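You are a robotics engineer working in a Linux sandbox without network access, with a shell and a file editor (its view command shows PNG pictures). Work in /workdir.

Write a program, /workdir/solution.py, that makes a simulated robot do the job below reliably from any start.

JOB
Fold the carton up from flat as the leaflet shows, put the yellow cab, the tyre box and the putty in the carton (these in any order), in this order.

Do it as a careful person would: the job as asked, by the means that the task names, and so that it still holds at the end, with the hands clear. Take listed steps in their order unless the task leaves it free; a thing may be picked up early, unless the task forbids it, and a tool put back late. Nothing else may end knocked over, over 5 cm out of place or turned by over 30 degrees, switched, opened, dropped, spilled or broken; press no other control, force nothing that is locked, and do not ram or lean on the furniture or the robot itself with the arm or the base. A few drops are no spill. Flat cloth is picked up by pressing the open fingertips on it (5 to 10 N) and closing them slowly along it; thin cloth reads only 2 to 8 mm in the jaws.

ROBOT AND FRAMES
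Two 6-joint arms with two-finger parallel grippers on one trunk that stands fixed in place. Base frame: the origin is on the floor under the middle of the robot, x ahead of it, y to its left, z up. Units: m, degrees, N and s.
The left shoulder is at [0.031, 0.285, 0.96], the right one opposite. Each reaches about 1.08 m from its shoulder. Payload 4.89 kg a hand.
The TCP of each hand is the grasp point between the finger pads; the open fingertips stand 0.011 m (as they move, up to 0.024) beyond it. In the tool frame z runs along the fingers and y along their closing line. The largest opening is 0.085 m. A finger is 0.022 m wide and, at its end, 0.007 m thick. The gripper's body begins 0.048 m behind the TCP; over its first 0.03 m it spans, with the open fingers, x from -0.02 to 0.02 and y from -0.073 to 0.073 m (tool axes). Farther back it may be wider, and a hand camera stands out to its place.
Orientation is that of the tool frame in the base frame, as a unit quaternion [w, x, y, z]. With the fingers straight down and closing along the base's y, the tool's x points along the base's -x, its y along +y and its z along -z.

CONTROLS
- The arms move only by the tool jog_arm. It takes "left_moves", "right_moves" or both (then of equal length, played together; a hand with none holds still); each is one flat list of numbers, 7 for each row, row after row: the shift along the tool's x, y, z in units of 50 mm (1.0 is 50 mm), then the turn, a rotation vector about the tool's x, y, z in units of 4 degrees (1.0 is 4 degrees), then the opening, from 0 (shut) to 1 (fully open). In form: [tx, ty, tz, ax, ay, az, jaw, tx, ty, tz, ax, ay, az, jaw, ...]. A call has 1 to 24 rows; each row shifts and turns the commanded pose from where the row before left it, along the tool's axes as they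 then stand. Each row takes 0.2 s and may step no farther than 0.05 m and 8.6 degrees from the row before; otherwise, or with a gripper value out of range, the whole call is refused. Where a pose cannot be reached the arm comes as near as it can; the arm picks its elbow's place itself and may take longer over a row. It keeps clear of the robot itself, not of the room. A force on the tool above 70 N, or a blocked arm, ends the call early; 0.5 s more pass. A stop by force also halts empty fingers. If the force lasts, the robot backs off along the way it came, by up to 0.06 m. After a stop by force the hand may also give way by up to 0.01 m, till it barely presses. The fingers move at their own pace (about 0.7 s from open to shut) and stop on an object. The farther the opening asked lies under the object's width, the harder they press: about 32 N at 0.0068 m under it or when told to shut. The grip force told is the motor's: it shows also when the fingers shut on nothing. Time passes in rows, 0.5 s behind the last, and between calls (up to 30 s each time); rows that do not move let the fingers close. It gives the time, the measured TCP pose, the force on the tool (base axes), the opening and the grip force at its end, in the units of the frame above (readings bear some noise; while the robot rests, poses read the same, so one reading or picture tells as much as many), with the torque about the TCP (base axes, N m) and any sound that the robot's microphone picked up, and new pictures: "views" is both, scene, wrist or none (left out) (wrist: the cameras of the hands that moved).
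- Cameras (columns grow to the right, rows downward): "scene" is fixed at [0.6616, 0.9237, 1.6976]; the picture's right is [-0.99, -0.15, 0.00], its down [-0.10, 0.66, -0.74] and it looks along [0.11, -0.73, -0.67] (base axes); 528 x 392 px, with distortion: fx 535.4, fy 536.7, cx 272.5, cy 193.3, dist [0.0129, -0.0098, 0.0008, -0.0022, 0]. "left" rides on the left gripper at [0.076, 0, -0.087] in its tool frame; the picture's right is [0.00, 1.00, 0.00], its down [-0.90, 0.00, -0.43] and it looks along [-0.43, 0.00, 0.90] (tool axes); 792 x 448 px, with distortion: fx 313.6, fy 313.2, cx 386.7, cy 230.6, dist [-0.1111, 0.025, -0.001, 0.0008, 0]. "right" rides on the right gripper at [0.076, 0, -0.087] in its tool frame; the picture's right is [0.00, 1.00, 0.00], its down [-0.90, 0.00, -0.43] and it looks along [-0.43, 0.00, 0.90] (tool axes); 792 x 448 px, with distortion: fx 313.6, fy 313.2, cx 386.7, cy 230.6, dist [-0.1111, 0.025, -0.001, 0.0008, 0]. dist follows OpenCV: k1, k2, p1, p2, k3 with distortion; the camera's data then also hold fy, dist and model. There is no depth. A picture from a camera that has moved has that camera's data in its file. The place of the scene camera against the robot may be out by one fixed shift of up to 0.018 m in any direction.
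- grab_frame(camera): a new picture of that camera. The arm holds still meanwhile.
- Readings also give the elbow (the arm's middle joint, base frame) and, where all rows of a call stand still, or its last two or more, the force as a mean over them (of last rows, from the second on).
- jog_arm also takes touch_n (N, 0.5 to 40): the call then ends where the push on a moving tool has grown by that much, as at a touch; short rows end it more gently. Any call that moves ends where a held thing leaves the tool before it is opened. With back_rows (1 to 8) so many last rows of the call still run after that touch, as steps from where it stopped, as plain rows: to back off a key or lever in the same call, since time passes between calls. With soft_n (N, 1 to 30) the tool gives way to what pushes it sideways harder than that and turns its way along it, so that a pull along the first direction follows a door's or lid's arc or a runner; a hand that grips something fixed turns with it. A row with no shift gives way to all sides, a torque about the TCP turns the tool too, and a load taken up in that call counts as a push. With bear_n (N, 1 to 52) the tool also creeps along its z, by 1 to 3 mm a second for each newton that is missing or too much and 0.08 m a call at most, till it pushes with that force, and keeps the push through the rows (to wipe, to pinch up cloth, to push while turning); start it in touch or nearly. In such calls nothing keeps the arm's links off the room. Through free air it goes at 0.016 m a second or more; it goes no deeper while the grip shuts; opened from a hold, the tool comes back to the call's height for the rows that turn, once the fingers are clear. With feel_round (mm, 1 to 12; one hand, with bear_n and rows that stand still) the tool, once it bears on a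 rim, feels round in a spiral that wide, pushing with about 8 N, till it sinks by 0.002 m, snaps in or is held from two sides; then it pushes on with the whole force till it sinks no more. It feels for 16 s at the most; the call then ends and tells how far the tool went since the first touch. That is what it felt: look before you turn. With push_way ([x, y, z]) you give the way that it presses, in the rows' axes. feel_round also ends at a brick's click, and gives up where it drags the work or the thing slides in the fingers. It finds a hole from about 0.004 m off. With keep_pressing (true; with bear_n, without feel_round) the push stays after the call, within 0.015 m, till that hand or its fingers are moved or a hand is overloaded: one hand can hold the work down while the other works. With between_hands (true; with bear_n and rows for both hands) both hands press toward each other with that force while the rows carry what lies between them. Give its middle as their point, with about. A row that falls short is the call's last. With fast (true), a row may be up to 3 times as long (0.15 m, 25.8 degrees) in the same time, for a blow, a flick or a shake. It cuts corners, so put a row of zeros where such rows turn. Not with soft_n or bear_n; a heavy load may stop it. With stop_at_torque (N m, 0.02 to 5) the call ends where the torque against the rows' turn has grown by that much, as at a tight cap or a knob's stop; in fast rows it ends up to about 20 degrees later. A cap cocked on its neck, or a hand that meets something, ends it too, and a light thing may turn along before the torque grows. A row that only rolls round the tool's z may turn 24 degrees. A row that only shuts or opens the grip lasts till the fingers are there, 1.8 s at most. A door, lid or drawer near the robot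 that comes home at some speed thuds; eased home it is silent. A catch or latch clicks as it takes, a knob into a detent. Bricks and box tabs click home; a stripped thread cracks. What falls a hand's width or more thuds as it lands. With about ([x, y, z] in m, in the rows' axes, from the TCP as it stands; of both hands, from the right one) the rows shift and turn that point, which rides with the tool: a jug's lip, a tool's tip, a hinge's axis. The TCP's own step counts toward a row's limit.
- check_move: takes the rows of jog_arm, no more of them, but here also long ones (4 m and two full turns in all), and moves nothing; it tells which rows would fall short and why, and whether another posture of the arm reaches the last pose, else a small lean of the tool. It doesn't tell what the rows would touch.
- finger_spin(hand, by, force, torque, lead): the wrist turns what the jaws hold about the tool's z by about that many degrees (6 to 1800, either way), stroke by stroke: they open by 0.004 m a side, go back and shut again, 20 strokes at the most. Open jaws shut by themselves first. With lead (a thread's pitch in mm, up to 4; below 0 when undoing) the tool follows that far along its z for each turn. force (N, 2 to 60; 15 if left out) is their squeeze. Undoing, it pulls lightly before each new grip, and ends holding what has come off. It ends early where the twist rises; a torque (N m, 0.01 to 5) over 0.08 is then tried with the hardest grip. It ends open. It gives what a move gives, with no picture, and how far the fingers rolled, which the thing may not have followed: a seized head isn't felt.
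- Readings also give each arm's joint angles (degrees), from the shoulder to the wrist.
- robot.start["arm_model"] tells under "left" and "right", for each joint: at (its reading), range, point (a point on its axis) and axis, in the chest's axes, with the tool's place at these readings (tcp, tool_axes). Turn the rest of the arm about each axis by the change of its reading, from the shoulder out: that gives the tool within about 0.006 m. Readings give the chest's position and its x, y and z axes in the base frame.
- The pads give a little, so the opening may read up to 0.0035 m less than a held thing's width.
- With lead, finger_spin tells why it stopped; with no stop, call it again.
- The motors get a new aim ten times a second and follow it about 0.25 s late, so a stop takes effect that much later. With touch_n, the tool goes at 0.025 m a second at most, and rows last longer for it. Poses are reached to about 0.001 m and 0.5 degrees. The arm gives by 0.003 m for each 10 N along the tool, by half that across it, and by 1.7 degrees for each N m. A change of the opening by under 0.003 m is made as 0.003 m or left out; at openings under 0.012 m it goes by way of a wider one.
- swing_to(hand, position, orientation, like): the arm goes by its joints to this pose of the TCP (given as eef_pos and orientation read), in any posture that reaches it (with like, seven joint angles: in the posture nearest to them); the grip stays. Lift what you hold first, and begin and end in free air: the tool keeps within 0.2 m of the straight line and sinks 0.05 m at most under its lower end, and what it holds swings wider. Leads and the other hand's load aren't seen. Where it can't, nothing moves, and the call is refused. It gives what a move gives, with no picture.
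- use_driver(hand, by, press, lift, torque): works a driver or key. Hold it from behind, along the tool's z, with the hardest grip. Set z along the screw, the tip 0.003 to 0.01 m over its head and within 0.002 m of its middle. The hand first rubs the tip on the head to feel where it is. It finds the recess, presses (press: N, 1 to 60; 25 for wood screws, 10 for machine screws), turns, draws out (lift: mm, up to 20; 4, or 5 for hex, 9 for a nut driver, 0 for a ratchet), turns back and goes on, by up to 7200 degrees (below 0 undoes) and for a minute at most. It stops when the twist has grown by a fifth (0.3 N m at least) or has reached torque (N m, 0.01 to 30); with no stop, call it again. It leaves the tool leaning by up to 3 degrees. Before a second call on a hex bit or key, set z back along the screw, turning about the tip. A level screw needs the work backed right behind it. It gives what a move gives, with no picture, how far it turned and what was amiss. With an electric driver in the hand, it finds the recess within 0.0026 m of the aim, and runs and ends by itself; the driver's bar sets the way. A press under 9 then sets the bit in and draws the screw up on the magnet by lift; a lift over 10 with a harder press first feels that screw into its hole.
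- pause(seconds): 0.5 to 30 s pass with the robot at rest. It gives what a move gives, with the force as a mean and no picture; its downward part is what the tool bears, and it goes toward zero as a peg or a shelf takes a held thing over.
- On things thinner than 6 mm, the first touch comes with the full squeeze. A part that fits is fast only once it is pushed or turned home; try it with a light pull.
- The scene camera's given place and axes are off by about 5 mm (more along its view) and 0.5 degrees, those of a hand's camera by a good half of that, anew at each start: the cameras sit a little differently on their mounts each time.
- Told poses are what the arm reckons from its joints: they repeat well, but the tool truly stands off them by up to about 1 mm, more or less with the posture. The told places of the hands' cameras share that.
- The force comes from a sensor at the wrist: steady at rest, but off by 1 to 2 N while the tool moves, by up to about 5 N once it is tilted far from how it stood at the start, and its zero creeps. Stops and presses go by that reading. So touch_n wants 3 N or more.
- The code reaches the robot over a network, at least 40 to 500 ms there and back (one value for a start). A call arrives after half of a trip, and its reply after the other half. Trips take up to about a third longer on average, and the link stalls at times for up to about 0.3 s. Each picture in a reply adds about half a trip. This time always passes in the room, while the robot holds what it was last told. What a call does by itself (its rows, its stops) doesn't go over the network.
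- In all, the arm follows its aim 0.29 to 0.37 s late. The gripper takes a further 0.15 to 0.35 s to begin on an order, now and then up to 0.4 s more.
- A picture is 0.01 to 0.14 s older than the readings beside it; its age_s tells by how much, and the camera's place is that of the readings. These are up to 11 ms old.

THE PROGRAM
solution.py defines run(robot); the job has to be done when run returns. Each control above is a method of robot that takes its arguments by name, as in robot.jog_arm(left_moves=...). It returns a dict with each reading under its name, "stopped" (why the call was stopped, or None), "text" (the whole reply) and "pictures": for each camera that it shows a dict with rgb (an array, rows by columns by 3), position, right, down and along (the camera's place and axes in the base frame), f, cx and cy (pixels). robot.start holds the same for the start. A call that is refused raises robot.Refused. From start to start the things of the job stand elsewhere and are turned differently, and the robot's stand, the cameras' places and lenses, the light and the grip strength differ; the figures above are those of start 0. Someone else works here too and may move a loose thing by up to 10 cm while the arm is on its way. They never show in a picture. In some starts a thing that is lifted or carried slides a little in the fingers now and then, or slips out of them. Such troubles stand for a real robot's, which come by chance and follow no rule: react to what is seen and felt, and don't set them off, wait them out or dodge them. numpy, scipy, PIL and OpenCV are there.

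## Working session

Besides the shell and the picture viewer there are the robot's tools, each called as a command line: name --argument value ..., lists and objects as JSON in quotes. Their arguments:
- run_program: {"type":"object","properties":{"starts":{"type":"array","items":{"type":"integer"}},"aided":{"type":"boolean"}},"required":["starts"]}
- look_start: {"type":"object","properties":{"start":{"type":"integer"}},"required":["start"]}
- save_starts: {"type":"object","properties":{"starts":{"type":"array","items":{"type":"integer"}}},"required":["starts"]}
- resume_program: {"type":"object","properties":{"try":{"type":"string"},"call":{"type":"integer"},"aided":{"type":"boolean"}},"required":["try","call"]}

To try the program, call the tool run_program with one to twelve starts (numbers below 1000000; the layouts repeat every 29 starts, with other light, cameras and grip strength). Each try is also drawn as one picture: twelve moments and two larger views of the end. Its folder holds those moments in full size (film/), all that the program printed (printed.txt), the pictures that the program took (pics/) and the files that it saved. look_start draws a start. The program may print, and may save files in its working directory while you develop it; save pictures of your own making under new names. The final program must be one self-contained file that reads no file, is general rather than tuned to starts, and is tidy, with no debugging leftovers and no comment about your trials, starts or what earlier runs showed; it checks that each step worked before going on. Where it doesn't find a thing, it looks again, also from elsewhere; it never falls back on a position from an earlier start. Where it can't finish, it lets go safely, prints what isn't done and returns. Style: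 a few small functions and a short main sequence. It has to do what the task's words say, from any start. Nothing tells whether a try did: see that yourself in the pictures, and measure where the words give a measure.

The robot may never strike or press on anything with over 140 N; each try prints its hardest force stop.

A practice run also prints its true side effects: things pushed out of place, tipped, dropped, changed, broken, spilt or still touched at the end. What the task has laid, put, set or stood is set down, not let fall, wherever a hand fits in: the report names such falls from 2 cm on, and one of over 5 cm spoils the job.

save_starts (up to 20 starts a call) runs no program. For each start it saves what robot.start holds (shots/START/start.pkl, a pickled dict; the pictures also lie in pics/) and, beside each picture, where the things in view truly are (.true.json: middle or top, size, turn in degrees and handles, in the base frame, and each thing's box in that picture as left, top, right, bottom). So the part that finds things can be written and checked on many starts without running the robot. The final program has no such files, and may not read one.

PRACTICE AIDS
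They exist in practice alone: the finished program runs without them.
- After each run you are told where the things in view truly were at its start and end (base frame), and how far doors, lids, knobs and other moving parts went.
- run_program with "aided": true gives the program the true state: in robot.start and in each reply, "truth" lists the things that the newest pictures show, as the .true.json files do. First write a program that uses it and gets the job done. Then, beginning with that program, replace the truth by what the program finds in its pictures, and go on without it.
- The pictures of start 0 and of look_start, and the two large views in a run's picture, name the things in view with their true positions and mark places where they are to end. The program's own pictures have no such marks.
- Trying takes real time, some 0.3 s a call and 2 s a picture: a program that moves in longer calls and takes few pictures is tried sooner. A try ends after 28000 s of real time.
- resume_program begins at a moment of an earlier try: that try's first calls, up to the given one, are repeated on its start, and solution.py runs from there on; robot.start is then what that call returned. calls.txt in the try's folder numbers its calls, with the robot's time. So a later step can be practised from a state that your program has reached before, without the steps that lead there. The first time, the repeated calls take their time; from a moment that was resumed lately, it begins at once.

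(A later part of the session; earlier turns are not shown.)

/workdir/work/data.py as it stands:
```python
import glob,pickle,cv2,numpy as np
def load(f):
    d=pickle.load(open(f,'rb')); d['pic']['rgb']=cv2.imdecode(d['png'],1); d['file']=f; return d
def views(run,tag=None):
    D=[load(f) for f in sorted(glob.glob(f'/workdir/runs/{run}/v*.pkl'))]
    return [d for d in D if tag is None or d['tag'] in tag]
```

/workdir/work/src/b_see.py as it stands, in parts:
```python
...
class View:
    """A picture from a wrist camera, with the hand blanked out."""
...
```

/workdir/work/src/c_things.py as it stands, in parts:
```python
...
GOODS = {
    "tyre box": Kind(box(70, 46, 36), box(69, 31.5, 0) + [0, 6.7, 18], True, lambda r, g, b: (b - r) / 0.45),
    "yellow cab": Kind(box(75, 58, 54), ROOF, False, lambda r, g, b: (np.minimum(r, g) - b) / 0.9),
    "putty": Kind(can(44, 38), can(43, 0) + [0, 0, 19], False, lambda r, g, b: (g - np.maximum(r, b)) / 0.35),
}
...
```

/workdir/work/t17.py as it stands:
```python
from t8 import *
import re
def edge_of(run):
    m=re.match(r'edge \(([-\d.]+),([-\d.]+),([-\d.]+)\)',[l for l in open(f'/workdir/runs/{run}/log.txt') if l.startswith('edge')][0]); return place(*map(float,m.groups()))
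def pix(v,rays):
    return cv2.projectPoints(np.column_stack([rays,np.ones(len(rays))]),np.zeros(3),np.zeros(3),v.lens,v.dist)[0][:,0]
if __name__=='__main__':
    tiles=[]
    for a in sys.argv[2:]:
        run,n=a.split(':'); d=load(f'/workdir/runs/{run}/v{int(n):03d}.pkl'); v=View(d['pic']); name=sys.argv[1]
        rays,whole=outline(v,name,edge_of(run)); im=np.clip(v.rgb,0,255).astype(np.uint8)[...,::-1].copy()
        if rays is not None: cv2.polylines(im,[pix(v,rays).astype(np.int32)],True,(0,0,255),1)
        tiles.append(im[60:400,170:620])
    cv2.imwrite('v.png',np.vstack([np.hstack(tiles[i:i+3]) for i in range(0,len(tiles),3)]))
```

```bash
cd /workdir/work; cat src/d_rig.py src/e_fold.py
```

```text
# ---------------------------------------------------------------- moving

Goal = namedtuple("Goal", "tcp opening")


def hand_axes(pitch=0.0, lean=0.0, roll=0.0):
    """Fingers down, with the wrist leaning toward +X by pitch and toward +Y by lean."""
    return turn("x", -lean) @ turn("y", pitch) @ turn("z", roll) @ np.diag([-1.0, 1.0, -1.0])


def tip_length(opening):
    """How far the fingertips stand beyond the TCP."""
    return np.sqrt(57.15 ** 2 - (opening / 2 - 4.9) ** 2) - 32 - 0.9 * (1 - opening / OPEN)


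def tips_at(frame, point, axes=hand_axes(), opening=0.0):
    """The goal that puts the middle of the fingertips at a point of a frame."""
    return Goal(frame @ pose(point, axes) @ pose([0, 0, -tip_length(opening)]), opening)


def shifted(goal, shift):
    return Goal(pose(shift) @ goal.tcp, goal.opening)


def backed(goal, distance):
    return Goal(goal.tcp @ pose([0, 0, -distance]), goal.opening)


def lifted(goal, height):
    return shifted(goal, [0, 0, max(0, height - apply(goal.tcp, [0, 0, tip_length(goal.opening)])[2])])


def spare_reach(hand, goal):
    """How much farther the arm could stretch at this goal."""
    fingers = goal.tcp[:3, 2]
    wrist = goal.tcp[:3, 3] - 242 * fingers - [60, 420 * SIDE[hand], 220]
    pan = np.arctan2(wrist[1], wrist[0]) + SIDE[hand] * np.arcsin(127 / max(127, norm(wrist[:2])))
    across = np.array([-np.sin(pan), np.cos(pan), 0])
    link = np.cross(fingers, across)
    arm = wrist - 100 * link / norm(link)
    return 817 - norm(arm - across * (arm @ across))


def bearing(hand, point):
    """The direction from this hand's shoulder to a point."""
    return np.degrees(np.arctan2(point[1] - 420 * SIDE[hand], point[0] - 60))


def handy(hand, point, yaw, opening=OPEN, lean=0.0):
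    """Fingertips at a point, with the wrist leaning toward the shoulder no more than the reach asks."""
    heading = bearing(hand, point)
    for tilt in range(0, 60, 5):
        axes = turn("y", -tilt) @ turn("z", yaw - heading) @ hand_axes(0, lean)
        goal = tips_at(place(*point[:2], heading), [0, 0, point[2]], axes, opening)
        if spare_reach(hand, lifted(goal, 90)) > 15:
            break
    return goal


def rows_between(start, goal, step):
    spin = Rotation.from_matrix(start.tcp[:3, :3].T @ goal.tcp[:3, :3]).as_rotvec()
    shift = goal.tcp[:3, 3] - start.tcp[:3, 3]
    count = int(np.ceil(max(1, norm(shift) / step, np.degrees(norm(spin)) / 8)))
    return [Goal(pose(start.tcp[:3, 3] + shift * part,
                      start.tcp[:3, :3] @ Rotation.from_rotvec(spin * part).as_matrix()), goal.opening)
            for part in np.arange(1, count + 1) / count]


class Rig:
    """The two arms, moved by goals in the table's frame."""

    def __init__(self, robot):
        self.robot, self.reading = robot, robot.start
        self.aim = {hand: Goal(self.tcp(hand), OPEN) for hand in SIDE}
        self.trim = {hand: np.zeros(6) for hand in SIDE}
        self.carrying, self.clicks = False, 0

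    def tcp(self, hand):
        w, x, y, z = self.reading[hand + "_orientation"]
        position = 1000 * np.array(self.reading[hand + "_eef_pos"]) - TABLE_TOP
        return pose(position, Rotation.from_quat([x, y, z, w]).as_matrix())

    def opening(self, hand):
        return 1000 * self.reading[hand + "_grip_width"]

    def tips(self, hand):
        return apply(self.tcp(hand), [0, 0, tip_length(self.opening(hand))])

    def force(self, hand):
        return np.array(self.reading[hand + "_ft_force"])

    def grips(self, hand):
        return self.reading[hand + "_gripper_force"] > 6

    def sync(self, *hands):
        for hand in hands:
            self.aim[hand] = Goal(self.tcp(hand), self.aim[hand].opening)

    def look(self, hand):
        return View(self.robot.grab_frame(camera=hand)["pictures"][hand], self.trim[hand])

    def path(self, hand, goals, step):
        rows = [self.aim[hand]]
        for goal in goals:
            rows += rows_between(rows[-1], goal, step)
        return rows[1:]

    def jog(self, paths, **options):
        """One call of the arms; returns why it was stopped, if it was."""
        for hand, rows in paths.items():
            numbers = []
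            for row in rows:
                change = inv(self.aim[hand].tcp) @ row.tcp
                spin = Rotation.from_matrix(change[:3, :3]).as_rotvec(degrees=True)
                numbers += [*change[:3, 3] / 50, *spin / 4, row.opening / OPEN]
                self.aim[hand] = row
            options[hand + "_moves"] = [round(float(number), 5) for number in numbers]
        self.reading = self.robot.jog_arm(views="none", **options)
        self.clicks += sum(line.count("click") for line in self.reading["text"].splitlines() if line.startswith("heard"))
        if self.reading["stopped"] or "bear_n" in options:
            self.sync(*paths)
        return self.reading["stopped"]

    def play(self, goals, step=40, **options):
        """Move each hand through its goals, at least a row for each; returns why it stopped early, if it did."""
        paths = {hand: self.path(hand, goals[hand], step) for hand in goals}
        count = max(map(len, paths.values()))
        paths = {hand: rows + rows[-1:] * (count - len(rows)) for hand, rows in paths.items()}
        done = 0
        while done < count:
            stopped = self.jog({hand: rows[done:done + 24] for hand, rows in paths.items()}, **options)
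            if stopped and "left the tool" in stopped and not self.carrying:
                row = done + int(stopped.split("row ")[1].split()[0])
                return self.play({hand: rows[min(row, count - 1):] for hand, rows in paths.items()}, step, **options)
            if stopped:
                return stopped
            done += 24
        return None

    def move(self, hand, goals, step=40, **options):
        stopped = self.play({hand: goals}, step, **options)
        if stopped:
            raise Stuck(stopped)

    def rise(self, hand, height):
        self.move(hand, [lifted(self.aim[hand], height)])

    def travel(self, goals, over=0.0):
        """Take each hand through free air to its goal, with the fingertips at this height at least on the way."""
        routes = {}
        for hand, goal in goals.items():
            first, last = lifted(self.aim[hand], over), lifted(goal, over)
            routes[hand] = [first, last, goal]
            if np.trace(first.tcp[:3, :3].T @ last.tcp[:3, :3]) < -0.7:
                middle = (first.tcp[:3, 3] + last.tcp[:3, 3]) / 2
                routes[hand].insert(1, Goal(pose(middle, hand_axes(roll=bearing(hand, middle))), goal.opening))
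        for _ in range(3):
            stopped = self.play(routes)
            self.sync(*goals)
            if stopped:
                raise Stuck(stopped)
            routes = {hand: [goal] for hand, goal in goals.items() if norm((self.tcp(hand) - goal.tcp)[:3, 3]) > 2}
            if not routes:
                return
        raise Stuck("a hand does not get to its place")



# ---------------------------------------------------------------- folding

FINGERS = np.array([[a * x, b * y, z] for x, y, z in ((9, 7, 0), (11, 13, -10), (11, 13, -24))
                    for a in (-1, 1) for b in (-1, 1)])


def fold_place(edge):
    """Where both arms can work on the carton while its near side overhangs the table's edge."""
    for y in range(500, -500, -5):
        spot = edge @ place(42, y)
        if spot[1, 3] <= 215 and spare_reach("right", tips_at(spot, [45, -70, 95], hand_axes(6, -10))) > 25:
            return spot
    raise Stuck("no part of the table's edge is in reach")


def press(rig, goals, force, **options):
    """Set the fingertips down at their goals and bear on what lies there."""
    rig.travel({hand: shifted(goal, [0, 0, 9]) for hand, goal in goals.items()}, over=90)
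    if len(goals) == 1:
        options["push_way"] = [float(-z) for goal in goals.values() for z in goal.tcp[2, :3]]
    for _ in range(2):
        rig.play({hand: [rig.aim[hand]] * 8 for hand in goals}, bear_n=force, **options)
        if all(rig.force(hand)[2] > force / 3 and abs(rig.tcp(hand)[2, 3] - goal.tcp[2, 3]) < 9 for hand, goal in goals.items()):
            return
    raise Stuck("the fingers do not bear on the carton")


def let_go(rig, *hands):
    rig.sync(*hands)
    rig.play({hand: [shifted(rig.aim[hand], [0, 0, 20])] for hand in hands}, step=5)
    rig.play({hand: [lifted(rig.aim[hand], 100)] for hand in hands})


def aside(hand, carton):
    return handy(hand, apply(carton, [0, 260 * SIDE[hand], 170]), yaw_of(carton), 0, 20 * SIDE[hand])


def look_over(rig, hand, carton, flat_ends):
    """Find the carton anew from above, with the other hand aside; returns its place and the view."""
    side, pattern = SIDE[hand], end_marks(*flat_ends) or TRAY
    for x, height, radius in ((0, 150, 130), (0, 230, 260), (60, 190, 260), (120, 280, 300)):
        above = handy(hand, apply(carton, [x, 50 * side, height]), yaw_of(carton), OPEN, height / 15 * side)
        rig.travel({hand: above, OTHER[hand]: aside(OTHER[hand], carton)}, over=130)
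        view, turns = rig.look(hand), np.arange(-0.3 * radius, 0.3 * radius, 2)
        found, share, _ = fit_frame([view], pattern, search(view, pattern, carton, radius, turns))
        if share >= 0.5:
            return found, view
    raise Stuck("the carton is not to be found")


def on_floor(hand, carton, opening):
    return tips_at(carton, [0, 35 * SIDE[hand], 3], hand_axes(0, 20 * SIDE[hand], -90 * SIDE[hand]), opening)


def slide(rig, carton, target, flat_ends):
    """Press on the carton's flat ends, or else on its floor, and draw it over the table to the target."""
    goals = {"right": on_floor("right", carton, 60)}
    goals.update({hand: handy(hand, apply(carton, [0, 155 * side, 3]), yaw_of(carton), 0, 10 * side)
                  for hand, side in SIDE.items() if side in flat_ends})
    press(rig, goals, 9)
    spots = {hand: apply(inv(carton), rig.tips(hand)) for hand in goals}
    way = max(norm(apply(target - carton, spot)) for spot in spots.values())
    slippage = min(0.4 * way + 2.5, 10)
    frames = between(carton, target, np.linspace(0, 1 + slippage / way, 4 + int(way / 10)))
    rig.play({hand: [shifted(rig.aim[hand], apply(frame, spots[hand]) - rig.tips(hand)) for frame in frames]
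              for hand in goals}, bear_n=9)
    let_go(rig, *goals)


def bring(rig, hand, carton, target, flat_ends, least=-4, most=11):
    """See to it that both ends of the carton stand this far beyond the target; returns its place and a view."""
    ends = [[0, side * (215 if side in flat_ends else 35), 0] for side in (1, -1)]
    for _ in range(12):
        carton, view = look_over(rig, hand, carton, flat_ends)
        off = inv(target) @ carton
        if all(least < x < most for x in apply(off, ends)[:, 0]) and abs(off[1, 3]) < 12:
            return carton, view
        slide(rig, carton, target, flat_ends)
        carton = target
    raise Stuck("the carton does not slide to its place")


def behind_flap(hinge, outward, length, angle, tilt, depth):
    """The X and z of fingertips that bear on a long flap's outer face, this deep past its free edge."""
    (c, s), (ct, st) = cos_sin(angle), cos_sin(tilt)
    along, off = np.array([outward * c, s]), np.array([outward * s, -c])
    to_wrist, face = np.array([outward * st, ct]), np.array([-outward * ct, st])
    if angle < 90 - tilt:
        return [hinge, 1.5] + length * along + 1.5 * off - 11 * face - depth * to_wrist
    return [hinge, 1.5] + (length - depth + 5) * along + 6.5 * off - 6 * face - 5 * to_wrist


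def against(carton, point, normal, axes):
    """The goal at which the shut fingers just touch a face of the carton."""
    return tips_at(carton, point + normal * np.max(FINGERS @ axes.T @ -normal), axes)


def reach_under(rig, carton, goal):
    """Bring the left fingers down beside the table, and in along their own line under the near wall."""
    rig.travel({"left": backed(goal, 32)}, over=60)
    rig.move("left", [goal], step=10)


def crease_far_wall(rig, carton):
    """Hold the far wall down and swing the rest up against it, so that the wall stays lifted."""
    def lifting(angle):
        x, z = behind_flap(66.5, -1, 196.5, angle, 45, 20)
        return tips_at(carton, [x, 40, z], hand_axes(-45, 4))

    press(rig, {"right": tips_at(carton, [90, -40, 3], hand_axes(0, -25, 90))}, 25, keep_pressing=True)
    swing = [lifting(angle) for angle in np.linspace(-2, 60, 16)]
    reach_under(rig, carton, swing[0])
    rig.move("left", swing + swing[-1:] * 12 + swing[-2::-2])
    let_go(rig, "right")
    rig.move("left", [backed(swing[0], 32)], step=10)


def fold_wall(rig, carton, outward, angle_now):
    """Fold a long wall well past upright, so that it still stands when it has sprung back."""
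    def pushing(angle):
        tilt, lean = (np.interp(angle, [40, 125], [45, 8]), np.interp(angle, [20, 70], [4, 15])) if outward < 0 else (8, 15)
        x, z = behind_flap(66.5 * outward, outward, 63.5, angle, tilt, np.interp(angle, [30, 70], [20, 14]))
        return tips_at(carton, [x, 50, z], hand_axes(outward * tilt, lean))

    press(rig, {"right": tips_at(carton, [-8 * outward, -45, 3], hand_axes(0, -25))}, 30, keep_pressing=True)
    swing = [pushing(angle) for angle in np.linspace(max(angle_now - 8, 24 if outward > 0 else -8), 134, 23)]
    if outward < 0:
        reach_under(rig, carton, swing[0])
    else:
        rig.travel({"left": shifted(swing[0], 15 * carton[:3, 0])}, over=95)
    rig.move("left", swing + swing[-1:] * 23)
    note(rig, "wall held", "left")
    rig.move("left", [pushing(angle) for angle in np.linspace(134, 62, 8)])
    rig.rise("left", 95)
    let_go(rig, "right")


def fold_ear(rig, hand, carton, outward, wall):
    """Fold an ear of a standing wall inward, well past square."""
    side, (up, inward) = SIDE[hand], wall_axes(outward, wall)

    def pushing(angle):
        c, s = cos_sin(angle)
        normal = [0, side * s, 0] - c * inward
        point = [66.5 * outward, 105 * side, 1.5] + 36 * up + 40 * ([0, side * c, 0] + s * inward) + 1.5 * normal
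        return against(carton, point, normal, hand_axes(6 * outward, 10 * side))

    rig.travel({hand: pushing(-14)}, over=95)
    rig.move(hand, [pushing(angle) for angle in np.linspace(-8, 148, 20)] + [pushing(148)] * 23)
    note(rig, "ear held", hand)
    rig.move(hand, [pushing(angle) for angle in np.linspace(148, 72, 8)])
    rig.rise(hand, 95)


def end_face(side, angle, bend, reach):
    """A point this far out on the outer face of an end's inner wall, and that face's normal."""
    outer, ridge, inner, normal = (np.array([0, *cos_sin(a)]) * [0, side, 1]
                                   for a in (angle, angle + bend / 2, angle + bend, angle + bend - 90))
    return [0, 108.2 * side, 1.5] + 63.1 * outer + 6.9 * ridge + reach * inner + 1.5 * normal, normal


def lift_end(rig, hand, carton):
    """Hook an end up from below, where it overhangs the table, so that it stays lifted."""
    side = SIDE[hand]
    axes = hand_axes(-45, 10 * side)

    def hooking(angle):
        point, normal = end_face(side, angle, 0, 38)
        depth = (np.interp(angle, [0, 15], [7, 14]) - 7.8) / axes[0, 2]
        return tips_at(carton, point + [-62, 0, 0] + normal * (np.abs(cos_sin(angle)) @ [15.5, 10]) + depth * axes[:, 2], axes)

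    clear = -30 * carton[:3, 0]
    rig.travel({hand: shifted(hooking(-3), clear)}, over=100)
    rig.move(hand, [hooking(-3)], step=10)
    note(rig, "under", hand)
    rig.move(hand, [hooking(angle) for angle in np.linspace(0, 80, 18)] + [hooking(80)] * 6)
    note(rig, "top", hand)
    rig.move(hand, [hooking(angle) for angle in np.linspace(80, 20, 7)] + [shifted(hooking(20), clear)])
    note(rig, "lifted", hand)


def raise_end(rig, hand, carton):
    """Push an end upright against the ears and bend its inner wall over them."""
    side = SIDE[hand]

    def pushing(angle, bend, reach, lean):
        return against(carton, *end_face(side, angle, bend, reach), hand_axes(0, lean * side))

    start, away = pushing(25, 0, 50, 35), 30 * side * carton[:3, 1]
    rig.move(hand, [shifted(rig.aim[hand], away + [0, 0, 30]), shifted(start, away + [0, 0, 10]), start])
    rig.sync(hand)
    rig.move(hand, [pushing(a, 0, np.interp(a, [30, 70], [50, 42]), np.interp(a, [45, 90], [35, 8]))
                    for a in np.linspace(29, 90, 16)])
    note(rig, "up", hand)
    rig.move(hand, [pushing(np.interp(b, [0, 20, 60, 90], [90, 94, 88, 86]), b, 42 - 0.07 * b, np.interp(b, [0, 60], [8, 0]))
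                    for b in range(5, 91, 5)])
    note(rig, "over", hand)


def draw_walls_in(rig, hand, carton):
    """Close the fingers on the two ears of an end, which sets both long walls upright."""
    side = SIDE[hand]

    def at(z, opening):
        return tips_at(carton, [0, 108 * side, z], hand_axes(roll=-90 * side), opening)

    rig.travel({hand: at(80, OPEN)}, over=95)
    rig.move(hand, [at(66, OPEN)], step=4)
    rig.move(hand, [at(np.interp(w, [53, 85], [57, 66]), w) for w in range(81, 52, -4) for _ in range(2)])
    note(rig, "walls in", hand)


def tuck_end(rig, hand, carton):
    """Wipe the inner wall down with one finger, and squeeze it against the outer wall."""
    def at(inner, z, opening):
        return tips_at(carton, [0, SIDE[hand] * (inner + max(opening, 10) / 2), z], opening=opening)

    rig.move(hand, [at(72, 75, w) for w in (5, 10, 10, 15, 20, 20, 25, 30, 30, 35, 40, 40, 45, 50, 54, 54)])
    note(rig, "open", hand)
    way_down = ((72, 56, 54), (72, 53, 50), (72, 50, 46), (72, 47, 42), (72, 35, 42), (75, 27, 38), (76, 23, 38), (78, 19, 34), (79, 13, 34))
    rig.move(hand, [at(*point) for point in way_down], step=4.4)
    note(rig, "low", hand)
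    for opening in (26, 18, 14, 10, 6):
        rig.move(hand, [at(110.5 - max(opening, 10), 13, opening)] * 3)
    note(rig, "squeezed", hand)
    for opening in (13, 16, 19, 40):
        rig.move(hand, [at(105 - opening / 2, 13, opening)] * 3)
    rig.rise(hand, 90)
    note(rig, "tucked", hand)


def lock_end(rig, hand, carton, flat_ends, clicks):
    """Press on an end's ridge till this many clicks have been heard in all: its tabs going into the floor's slots."""
    for x, force in ((0, 20), (-35, 25), (35, 25)):
        carton, _ = look_over(rig, hand, carton, flat_ends)
        press(rig, {hand: tips_at(carton, [x, 103 * SIDE[hand], 64])}, force)
        rig.move(hand, [rig.aim[hand]] * 10, bear_n=force)
        note(rig, "ridge", hand)
        let_go(rig, hand)
        if rig.clicks >= clicks:
            return carton
    raise Stuck("an end's tabs do not click home")


def fold_walls(rig, carton, target):
    crease_far_wall(rig, carton)
    for _ in range(6):
        carton, view = bring(rig, "right", carton, target, (1, -1))
        angles = {outward: wall_angle(view, carton, outward) for outward in (-1, 1)}
        note(rig, f"walls {angles}", "left")
        low = [outward for outward in angles if angles[outward] < 66]
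        if not low:
            return carton
        fold_wall(rig, carton, low[0], angles[low[0]])
    raise Stuck("a long wall does not stay up")


def fold_ears(rig, hand, carton, target):
    holder = OTHER[hand]
    for looker in (holder, holder, hand, holder):
        carton, view = bring(rig, looker, carton, target, (1, -1))
        loose = [outward for outward in (-1, 1) if not ear_stands_in(view, carton, outward, SIDE[hand])]
        note(rig, f"ears {loose}", hand)
        if not loose:
            return carton
        rig.travel({hand: aside(hand, carton)})
        press(rig, {holder: on_floor(holder, carton, 0)}, 20, keep_pressing=True)
        for outward in loose:
            fold_ear(rig, hand, carton, outward, wall_angle(view, carton, outward) or 76)
        let_go(rig, holder)
    raise Stuck("an ear does not stay in")


def fold_end(rig, hand, carton, target, flat_ends):
    holder, clicks = OTHER[hand], rig.clicks
    carton, _ = bring(rig, holder, carton, target, flat_ends)
    press(rig, {holder: on_floor(holder, carton, 60)}, 30, keep_pressing=True)
    lift_end(rig, hand, carton)
    raise_end(rig, hand, carton)
    let_go(rig, holder)
    if len(flat_ends) == 2:
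        draw_walls_in(rig, holder, carton)
    else:
        rig.travel({holder: aside(holder, carton)})
    tuck_end(rig, hand, carton)
    rig.travel({holder: aside(holder, carton)}, over=100)
    return lock_end(rig, hand, carton, set(flat_ends) - {SIDE[hand]}, clicks + 2)


def fold_carton(rig, carton, target):
    carton, _ = bring(rig, "left", carton, target, (1, -1), -3.5, 4.5)
    carton = fold_walls(rig, carton, target)
    for hand in SIDE:
        carton = fold_ears(rig, hand, carton, target)
    carton = fold_end(rig, "right", carton, target, (1, -1))
    return fold_end(rig, "left", carton, target, (1,))
```

```bash
cd /workdir/work; cat t8.py t9.py; cat t10.py; grep -nE "tyre|STUCK" /workdir/runs/044_start48/log.txt | cut -c1-200 | head -40;  grep -nE "tyre|STUCK" /workdir/runs/044_start55/log.txt | cut -c1-200 | head -30
```

```text
exec(open('src/a_base.py').read()+open('src/b_see.py').read()+open('src/c_things.py').read())
from data import *
from t1 import true_place
import warnings,sys,time; warnings.filterwarnings('ignore')
np.set_printoptions(precision=1,suppress=True,linewidth=200)
def trims(run):
    D=views(run,('calib',)); res={}
    for h in SIDE:
        V=[View(d['pic']) for d in D if d['hand']==h]
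        V=V[1:4] if h=='left' else V[:3]
        if V: _,q,res[h]=fit_frame(V,BLANK,true_place(D[1]['T']),(12,6,3),True); print(run,h,'calib share',round(q,2))
    return res
def cart(T):
    c=T['carton']; return place(c['centre'][0]*1000,c['centre'][1]*1000,c['yaw']%180-90)
def flat(T):
    c=T['carton']; res=[]
    for n in('carton left outer wall','carton right outer wall'):
        t=T[n]
        if t['now']<15: res.append(1 if t['pivot'][1]>c['centre'][1] else -1)
    return res
if __name__=='__main__':
  for run in sys.argv[1:]:
    tr=trims(run)
    for d in views(run,('over',)):
        v=View(d['pic'],tr[d['hand']]); C=cart(d['T']); fl=flat(d['T']); P=end_marks(*fl) or TRAY
        F,q,_=fit_frame([v],P,C,(8,3)); e=inv(C)@F
        t=time.time(); G,q2,_=fit_frame([v],P,search(v,P,C@place(20,-30,5),130,np.arange(-40,41,2))); t=time.time()-t; e2=inv(C)@G
        bad=0
        for dx,dy,da in[(0,17,0),(0,-17,0),(0,10,0),(0,-10,0),(14,0,0),(-14,0,0),(0,30,0),(0,-30,0),(0,0,8),(12,12,0)]:
            H,q3,_=fit_frame([v],P,C@place(dx,dy,da),(8,3))
            if norm((inv(C)@H)[:2,3])>4: bad=max(bad,q3)
        print(d['file'][-8:-4],d['hand'][0],fl,f'q{q:.2f} {e[:2,3]} {yaw_of(e):.1f} | search q{q2:.2f} {e2[:2,3]} {yaw_of(e2):.1f} {t:.1f}s | false {bad:.2f}')
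from t8 import *
import pickle,os
def cases():
    if os.path.exists('cases.pkl'): return pickle.load(open('cases.pkl','rb'))
    res=[]
    for run in ('034_start22','034_start10','034_start28','034_start12'):
        tr=trims(run)['right']; D=views(run); C=[View(d['pic']) for d in D if d['tag']=='calib']
        edge=find_edge(C[1:7],true_place(D[1]['T']))
        for d in D:
            if d['hand']!='right' or d['tag'] not in('','over'): continue
            v=View(d['pic'],tr)
            for n in GOODS:
                t=d['T'].get(n)
                if not t or n not in d['fresh']: continue
                p=np.array(t['centre'])*1000-TABLE_TOP; q=apply(inv(v.camera),p)
                ins=np.all(np.abs(apply(inv(cart(d['T'])),p)[:2])<[60,95])
                if (d['tag']=='' and abs(q[0])<15 and q[2]<290) or (d['tag']=='over' and ins): res.append((run,d['file'],tr,edge,n,ins))
    pickle.dump(res,open('cases.pkl','wb')); return res
if __name__=='__main__':
    R={}
    for run,f,tr,edge,n,ins in cases():
        d=load(f); v=View(d['pic'],tr); t=d['T'][n]; th=find_thing(v,n,edge)
        if th is None: print(run,f[-8:-4],n,'none'); continue
        e=th.frame[:2,3]-np.array(t['centre'][:2])*1000
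        r=v.camera[:2,0]/norm(v.camera[:2,0]); fw=np.array([-r[1],r[0]])
        rel=wrapped(t['yaw']-np.degrees(np.arctan2(fw[1],fw[0])))
        R.setdefault((n,ins,run[4:],int(round(rel/45)*45) if n!='putty' else 0),[]).append([e@fw,e@r,0 if th.round else (yaw_of(th.frame)-t['yaw']+90)%180-90,th.size[2],th.doubt])
    for k in sorted(R): a=np.array(R[k]); print(k,len(a),'mean',a.mean(0),'max',np.abs(a).max(0))
from t9 import *
def proj(v,P):
    q=apply(inv(v.camera),P); return cv2.projectPoints(q,np.zeros(3),np.zeros(3),v.lens,v.dist)[0][:,0]
def tile(v,n,t,th,edge,txt=''):
    c=proj(v,[np.array(t['centre'])*1000-TABLE_TOP])[0]; S=3; H=75
    M=np.array([[S,0,S*(H-c[0])],[0,S,S*(H-c[1])]]); im=cv2.warpAffine(np.clip(v.rgb*1.2,0,255).astype(np.uint8),M,(2*H*S,2*H*S),flags=cv2.INTER_CUBIC)
    to=lambda p:((p-c+H)*S).astype(np.int32)
    rays,_=outline(v,n,edge)
    if rays is not None:
        px=cv2.projectPoints(np.c_[rays,np.ones(len(rays))],np.zeros(3),np.zeros(3),v.lens,v.dist)[0][:,0]
        cv2.polylines(im,[to(px)],True,(255,0,0),1)
    F=pose([0,0,t['centre'][2]*1000-740])@place(t['centre'][0]*1000,t['centre'][1]*1000,t['yaw'])
    for p in to(proj(v,apply(F,GOODS[n].shape))): cv2.circle(im,tuple(map(int,p)),2,(255,255,255),-1)
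    if th:
        for p in to(proj(v,apply(pose([0,0,th.size[2]/2])@th.frame,box(*th.size)))): cv2.circle(im,tuple(map(int,p)),2,(255,0,255),-1)
    cv2.putText(im,txt,(4,14),0,0.5,(255,255,0),1)
    return im
if __name__=='__main__':
    want=sys.argv[1]; T=[]; seen={}
    for run,f,tr,edge,n,ins in cases():
        if n!=want: continue
        d=load(f); v=View(d['pic'],tr); t=d['T'][n]
        r=v.camera[:2,0]; rel=int(round(wrapped(t['yaw']-np.degrees(np.arctan2(r[0],-r[1])))/45))
        k=(run,ins,rel); seen[k]=seen.get(k,0)+1
        if seen[k] not in (2,) and not(seen[k]==7): continue
        T.append(tile(v,n,t,find_thing(v,n,edge),edge,run[4:]+f[-8:-4]))
    T=T[:12]; T+=[T[0]*0]*(-len(T)%4)
    cv2.imwrite('v.png',np.vstack([np.hstack(T[i:i+4]) for i in range(0,len(T),4)])[...,::-1])
2:[20] t=41.5 seen tyre box (765.7,-163.0,107.2) h36 d2.3 err [0.3 4.4] 0 tilt 0
7:[26] t=52.0 seen tyre box (768.3,-161.2,107.3) h36 d1.9 err [1.3 1.4] 0 tilt 0
8:[29] t=59.9 seen tyre box (775.0,-192.7,-57.7) h70 d11.6 err [-30.8   4.2] 15 tilt 0
9:[31] t=66.5 seen tyre box (768.3,-162.3,107.1) h36 d2.2 err [0.2 1.7] 0 tilt 0
10:[33] t=73.2 seen tyre box (769.2,-163.6,107.6) h36 d1.7 err [-1.3  1.2] 1 tilt 0
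72:[233] t=572.0 seen tyre box (774.1,-188.1,-58.0) h70 d7.7 err [-26.1   3.7] 15 tilt 0
73:[235] t=578.8 seen tyre box (768.3,-161.4,106.4) h36 d1.8 err [1.  1.4] -1 tilt 0
74:[237] t=585.3 seen tyre box (773.5,-189.7,-60.1) h70 d8.7 err [-27.5   4.7] 13 tilt 0
75:[239] t=591.9 seen tyre box (768.9,-161.3,106.1) h36 d1.7 err [1.  0.8] -1 tilt 0
76:[241] t=598.4 seen tyre box (773.0,-188.3,-60.2) h70 d7.8 err [-26.    4.8] 13 tilt 0
77:[243] t=605.0 seen tyre box (756.7,-164.6,-76.8) h36 d2.3 err [ 1.4 13.5] -4 tilt 0
78:[245] t=611.6 seen tyre box (768.9,-163.4,106.5) h36 d2.1 err [-1.   1.4] -0 tilt 0
79:!! STUCK the tyre box is not to be made out run:1231 < run:1138 < pack_goods:1077 < pack:1057 < locate:940
83:FINAL tyre box (70.3,-297.2,105.3) 0.758 0
2:[20] t=36.9 seen tyre box (645.2,-186.0,82.6) h36 d3.3 err [-0.  -0.2] 1 tilt 0
5:[22] t=40.9 seen tyre box (640.3,-209.3,-89.0) h70 d5.3 err [-23.7   1.5] 9 tilt 0
6:[24] t=43.1 seen tyre box (645.6,-186.8,82.7) h36 d2.3 err [-0.7 -0.7] 1 tilt 0
7:[26] t=45.4 seen tyre box (640.1,-211.2,-88.8) h70 d6.4 err [-25.6   1.3] 9 tilt 0
8:[28] t=47.6 seen tyre box (645.4,-186.8,83.0) h36 d2.2 err [-0.7 -0.5] 1 tilt 0
9:[30] t=49.8 seen tyre box (640.3,-210.3,91.5) h70 d5.8 err [-24.8   1.3] 9 tilt 0
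10:[32] t=52.0 seen tyre box (640.4,-222.9,173.2) h70 d11.6 err [-37.1  -0.5] -89 tilt 0
11:[34] t=56.4 seen tyre box (643.5,-186.9,79.9) h36 d1.8 err [-1.1  1.3] -2 tilt 0
12:!! STUCK the tyre box is not to be made out <module>:74 < run:1231 < run:1134 < clear_the_way:1043 < locate:940
16:FINAL tyre box (-16.6,-414.6,95.6) 0.758 0
```

```bash
cd /workdir/work; cat > t18.py <<'E'
from t17 import *
tiles=[]
name=sys.argv[1]
for a in sys.argv[2:]:
    run,n=a.split(':'); d=load(f'/workdir/runs/{run}/v{int(n):03d}.pkl'); v=View(d['pic'])
    colours = np.log(cv2.GaussianBlur(v.rgb, (0, 0), 1) + 4)
    colours -= np.median(colours[v.light > np.nanmedian(v.light)], axis=0)
    tint = np.where(v.hand, 0, GOODS[name].tint(*np.moveaxis(colours, -1, 0)))
    im=np.clip(v.rgb,0,255).astype(np.uint8)[...,::-1].copy()
    t=np.zeros_like(im)
    for th,c in ((0.05,(60,60,60)),(0.1,(255,0,0)),(0.2,(0,200,0)),(0.3,(0,255,255)),(0.4,(0,128,255)),(1,(0,0,255))): t[tint>th]=c
    tiles.append(np.vstack([im[100:380,240:560],t[100:380,240:560]]))
n=min(6,len(tiles))
cv2.imwrite('v.png',np.vstack([np.hstack(tiles[i:i+n]) for i in range(0,len(tiles),n)]))
E
python t18.py "tyre box" 044_start48:233 044_start48:235 044_start48:243 044_start55:22 044_start55:24 044_start55:26
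```

```text
(no output)
```

View /workdir/work/v.png

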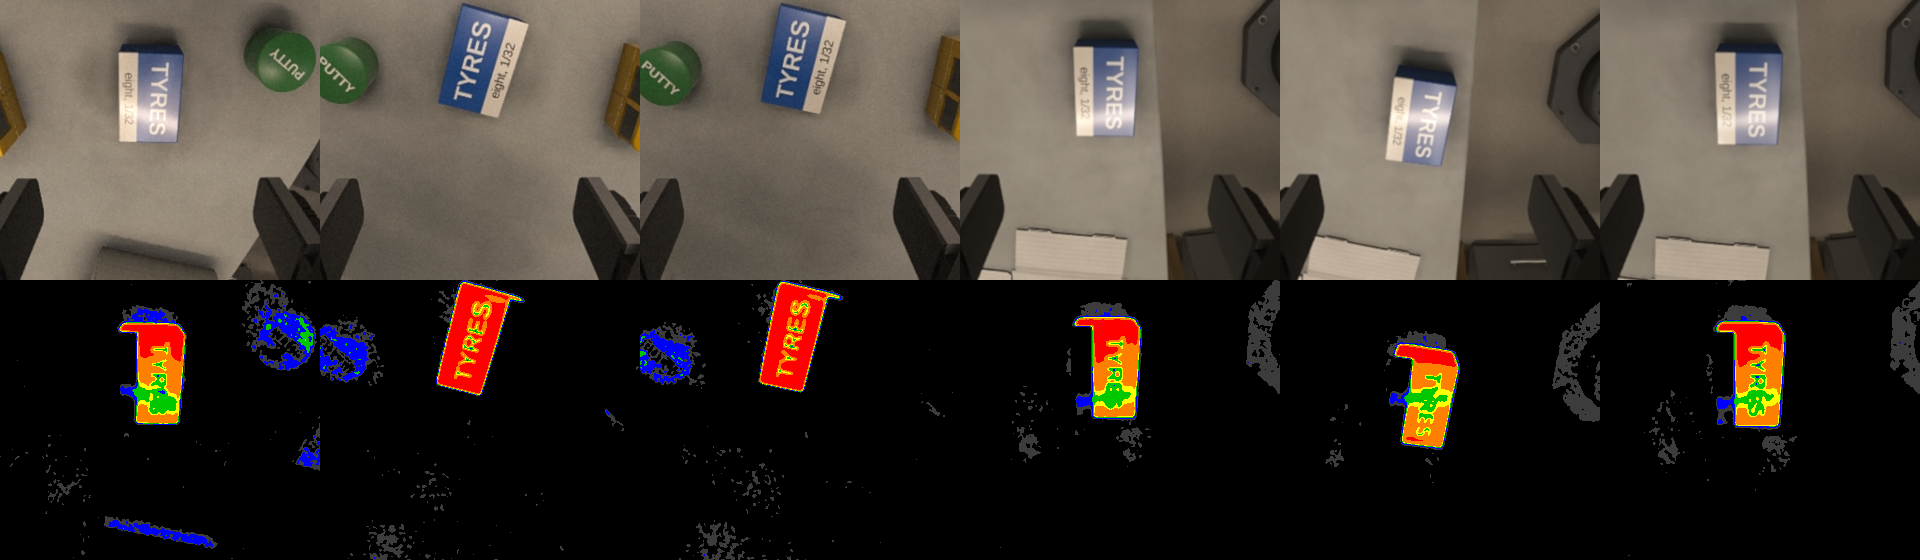

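```bash
cd /workdir/work; cat dev.py; python - <<'E'
from data import *
d=load('/workdir/runs/044_start48/v233.pkl'); print(d.keys(), d['tag'], d['fresh'], d['T']['tyre box'])
import glob,collections
print(collections.Counter(f.split('/')[3][:3] for f in glob.glob('/workdir/runs/*/v*.pkl')))
E
```

```text
# ---- development only
import pickle,time
np.set_printoptions(precision=1,suppress=True,linewidth=220)
def out(*a):
    with open('log.txt','a') as f: print(*a,file=f)
class Spy:
    def __init__(s,robot): s.robot=robot; s.start=robot.start; s.Refused=robot.Refused; s.T={}; s.fresh=set(); s.n=0; s.r=robot.start; s.note(robot.start)
    def note(s,r):
        s.fresh=set()
        for t in r.get('truth') or []: s.T[t['name']]=t; s.fresh.add(t['name'])
    def __getattr__(s,name):
        f=getattr(s.robot,name)
        def call(**kw):
            r=f(**kw); s.n+=1; s.note(r)
            if 'clock' in r: s.r=r
            if name=='grab_frame':
                pic=dict(r['pictures'][kw['camera']]); rgb=pic.pop('rgb')
                pickle.dump(dict(pic=pic,png=cv2.imencode('.png',np.asarray(rgb))[1],T=dict(s.T),fresh=s.fresh,hand=kw['camera'],tag=TAG[-1]),open(f'v{s.n:03d}.pkl','wb'))
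            if r.get('stopped'): out(f'   [{s.n}] STOP',r['stopped'][:110])
            for l in r['text'].splitlines():
                if not l.startswith(('left','right','chest','truth','clock','stopped')) and l.strip() and name!='grab_frame': out(f'   [{s.n}]',l[:200])
            return r
        return call
    def carton(s):
        c=s.T['carton']; yaw=c['yaw']%180-90
        a,b=[n for n in('carton left inner wall','carton right inner wall')]
        for a,b in(('carton left inner wall','carton right inner wall'),):
            if a in s.fresh and b in s.fresh:
                d=np.array(s.T[a]['pivot'])-s.T[b]['pivot']; y=np.degrees(np.arctan2(d[1],d[0]))%180-90
                if abs(y-yaw)<0.8: yaw=y
        return place(c['centre'][0]*1000,c['centre'][1]*1000,yaw)
    def parts(s):
        c=s.T['carton']; F=s.carton()[:3,:3]; res={}
        for n in s.fresh:
            t=s.T[n]
            if 'pivot' in t:
                d=F.T@(np.array(t['pivot'])-c['centre']); w=n.split()
                if w[-1]=='ear': k='e'+('L' if d[1]>0 else 'R')+('B' if d[0]>0 else 'F')
                elif w[1] in('front','back'): k='w'+('B' if d[0]>0 else 'F')
                else:
                    sign=1 if (w[1]=='right')==(np.sin(np.radians(c['yaw']))>0) else -1
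                    k=('L' if sign>0 else 'R')+{'outer':'1','wall':'2','inner':'3'}[w[2]]
                res[k]=t['now']
        return ' '.join(f'{k}={v:.0f}' for k,v in sorted(res.items()) if abs(v)>0.6)
TAG=['']
def fmt(F): return f'({F[0,3]:.1f},{F[1,3]:.1f},{yaw_of(F):.1f})'
_look_over=look_over
def look_over(rig,hand,carton,pattern):
    TAG.append('over'); F,v=_look_over(rig,hand,carton,pattern); TAG.append('')
    if rig.robot.T: out(f'[{rig.robot.n}] t={rig.reading["clock"]} look {hand}',fmt(F),'err',fmt(inv(rig.robot.carton())@F))
    return F,v
def tplace(t): return place(t['centre'][0]*1000,t['centre'][1]*1000,t['yaw'])
def seen(rig,name,th):
    t=rig.robot.T.get(name); o=f'[{rig.robot.n}] t={rig.reading["clock"]} seen {name} '
    if th: o+=f'{fmt(th.frame)} h{th.size[2]:.0f} d{th.doubt:.1f}'
    if th and t: d=inv(tplace(t))@th.frame; o+=f" err {d[:2,3]} {0 if th.round else (yaw_of(d)+90)%180-90:.0f} tilt {t['tilt']}"
    out(o)
def note(rig,tag,h):
    s=rig.robot
    if 'carton' not in s.T: return out(f"[{s.n}] {tag}: tip {rig.tips(h)} F {rig.force(h)} w {rig.opening(h):.1f} g {rig.reading[h+'_gripper_force']}")
    C=s.carton(); o=f"[{s.n}] {tag}: tip {apply(inv(C),rig.tips(h))} F {C[:3,:3].T@rig.force(h)} w {rig.opening(h):.1f} g {rig.reading[h+'_gripper_force']} "
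    if tag.split()[0] in('grip','above','down','TROUBLE'):
        for n in GOODS:
            t=s.T.get(n)
            if t and norm(np.array(t['centre'])*1000-TABLE_TOP-rig.tips(h))<60: o+=f"{n} in hand {apply(inv(rig.tcp(h)),np.array(t['centre'])*1000-TABLE_TOP)} tilt {t['tilt']} "
    else: o+=f'C{fmt(C)} {s.parts()}'
    out(o)
import traceback
RIG=[]
def _stuck_init(self,msg):
    Exception.__init__(self,msg)
    out('!! STUCK',msg[:100],' < '.join(f'{f.name}:{f.lineno}' for f in traceback.extract_stack()[-6:-1]))
    if RIG:
        for h in SIDE: note(RIG[0],'TROUBLE '+h,h)
Stuck.__init__=_stuck_init
_survey=survey
def survey(rig):
    RIG[:]=[rig]; TAG.append('calib'); bench=_survey(rig); TAG.append('')
    out('edge',fmt(bench.edge),'right',round(bench.right_edge+bench.edge[1,3]),'fold',fmt(bench.fold_place),'pack',fmt(bench.pack_place),rig.trim)
    for n in GOODS: seen(rig,n,bench.things[n])
    return bench
_carry=carry
def carry(rig,bench,name,grasp,frames):
    r=_carry(rig,bench,name,grasp,frames); out(f'[{rig.robot.n}] carried {name} w{grasp.width:.0f} {r} to',fmt(bench.things[name].frame),'in carton',fmt(inv(bench.carton)@bench.things[name].frame)); return r
dict_keys(['pic', 'png', 'T', 'fresh', 'hand', 'tag', 'file'])  {'putty', 'carton back wall', 'yellow cab', 'carton right back ear', 'carton right outer wall', 'carton left front ear', 'tyre box', 'carton left outer wall', 'carton right wall top', 'carton', 'carton right inner wall', 'carton left back ear', 'carton left inner wall', 'carton right front ear', 'carton left wall top', 'carton inside'} {'name': 'tyre box', 'centre': [0.77, -0.162, 0.758], 'size': [0.07, 0.046, 0.036], 'yaw': 107.0, 'tilt': 0, 'foot_top_z': [0.74, 0.776]}
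Counter({'039': 383, '036': 378, '044': 374, '035': 329, '034': 197, '032': 73, '031': 64, '041': 29, '040': 20, '043': 8, '038': 7, '042': 4})
```

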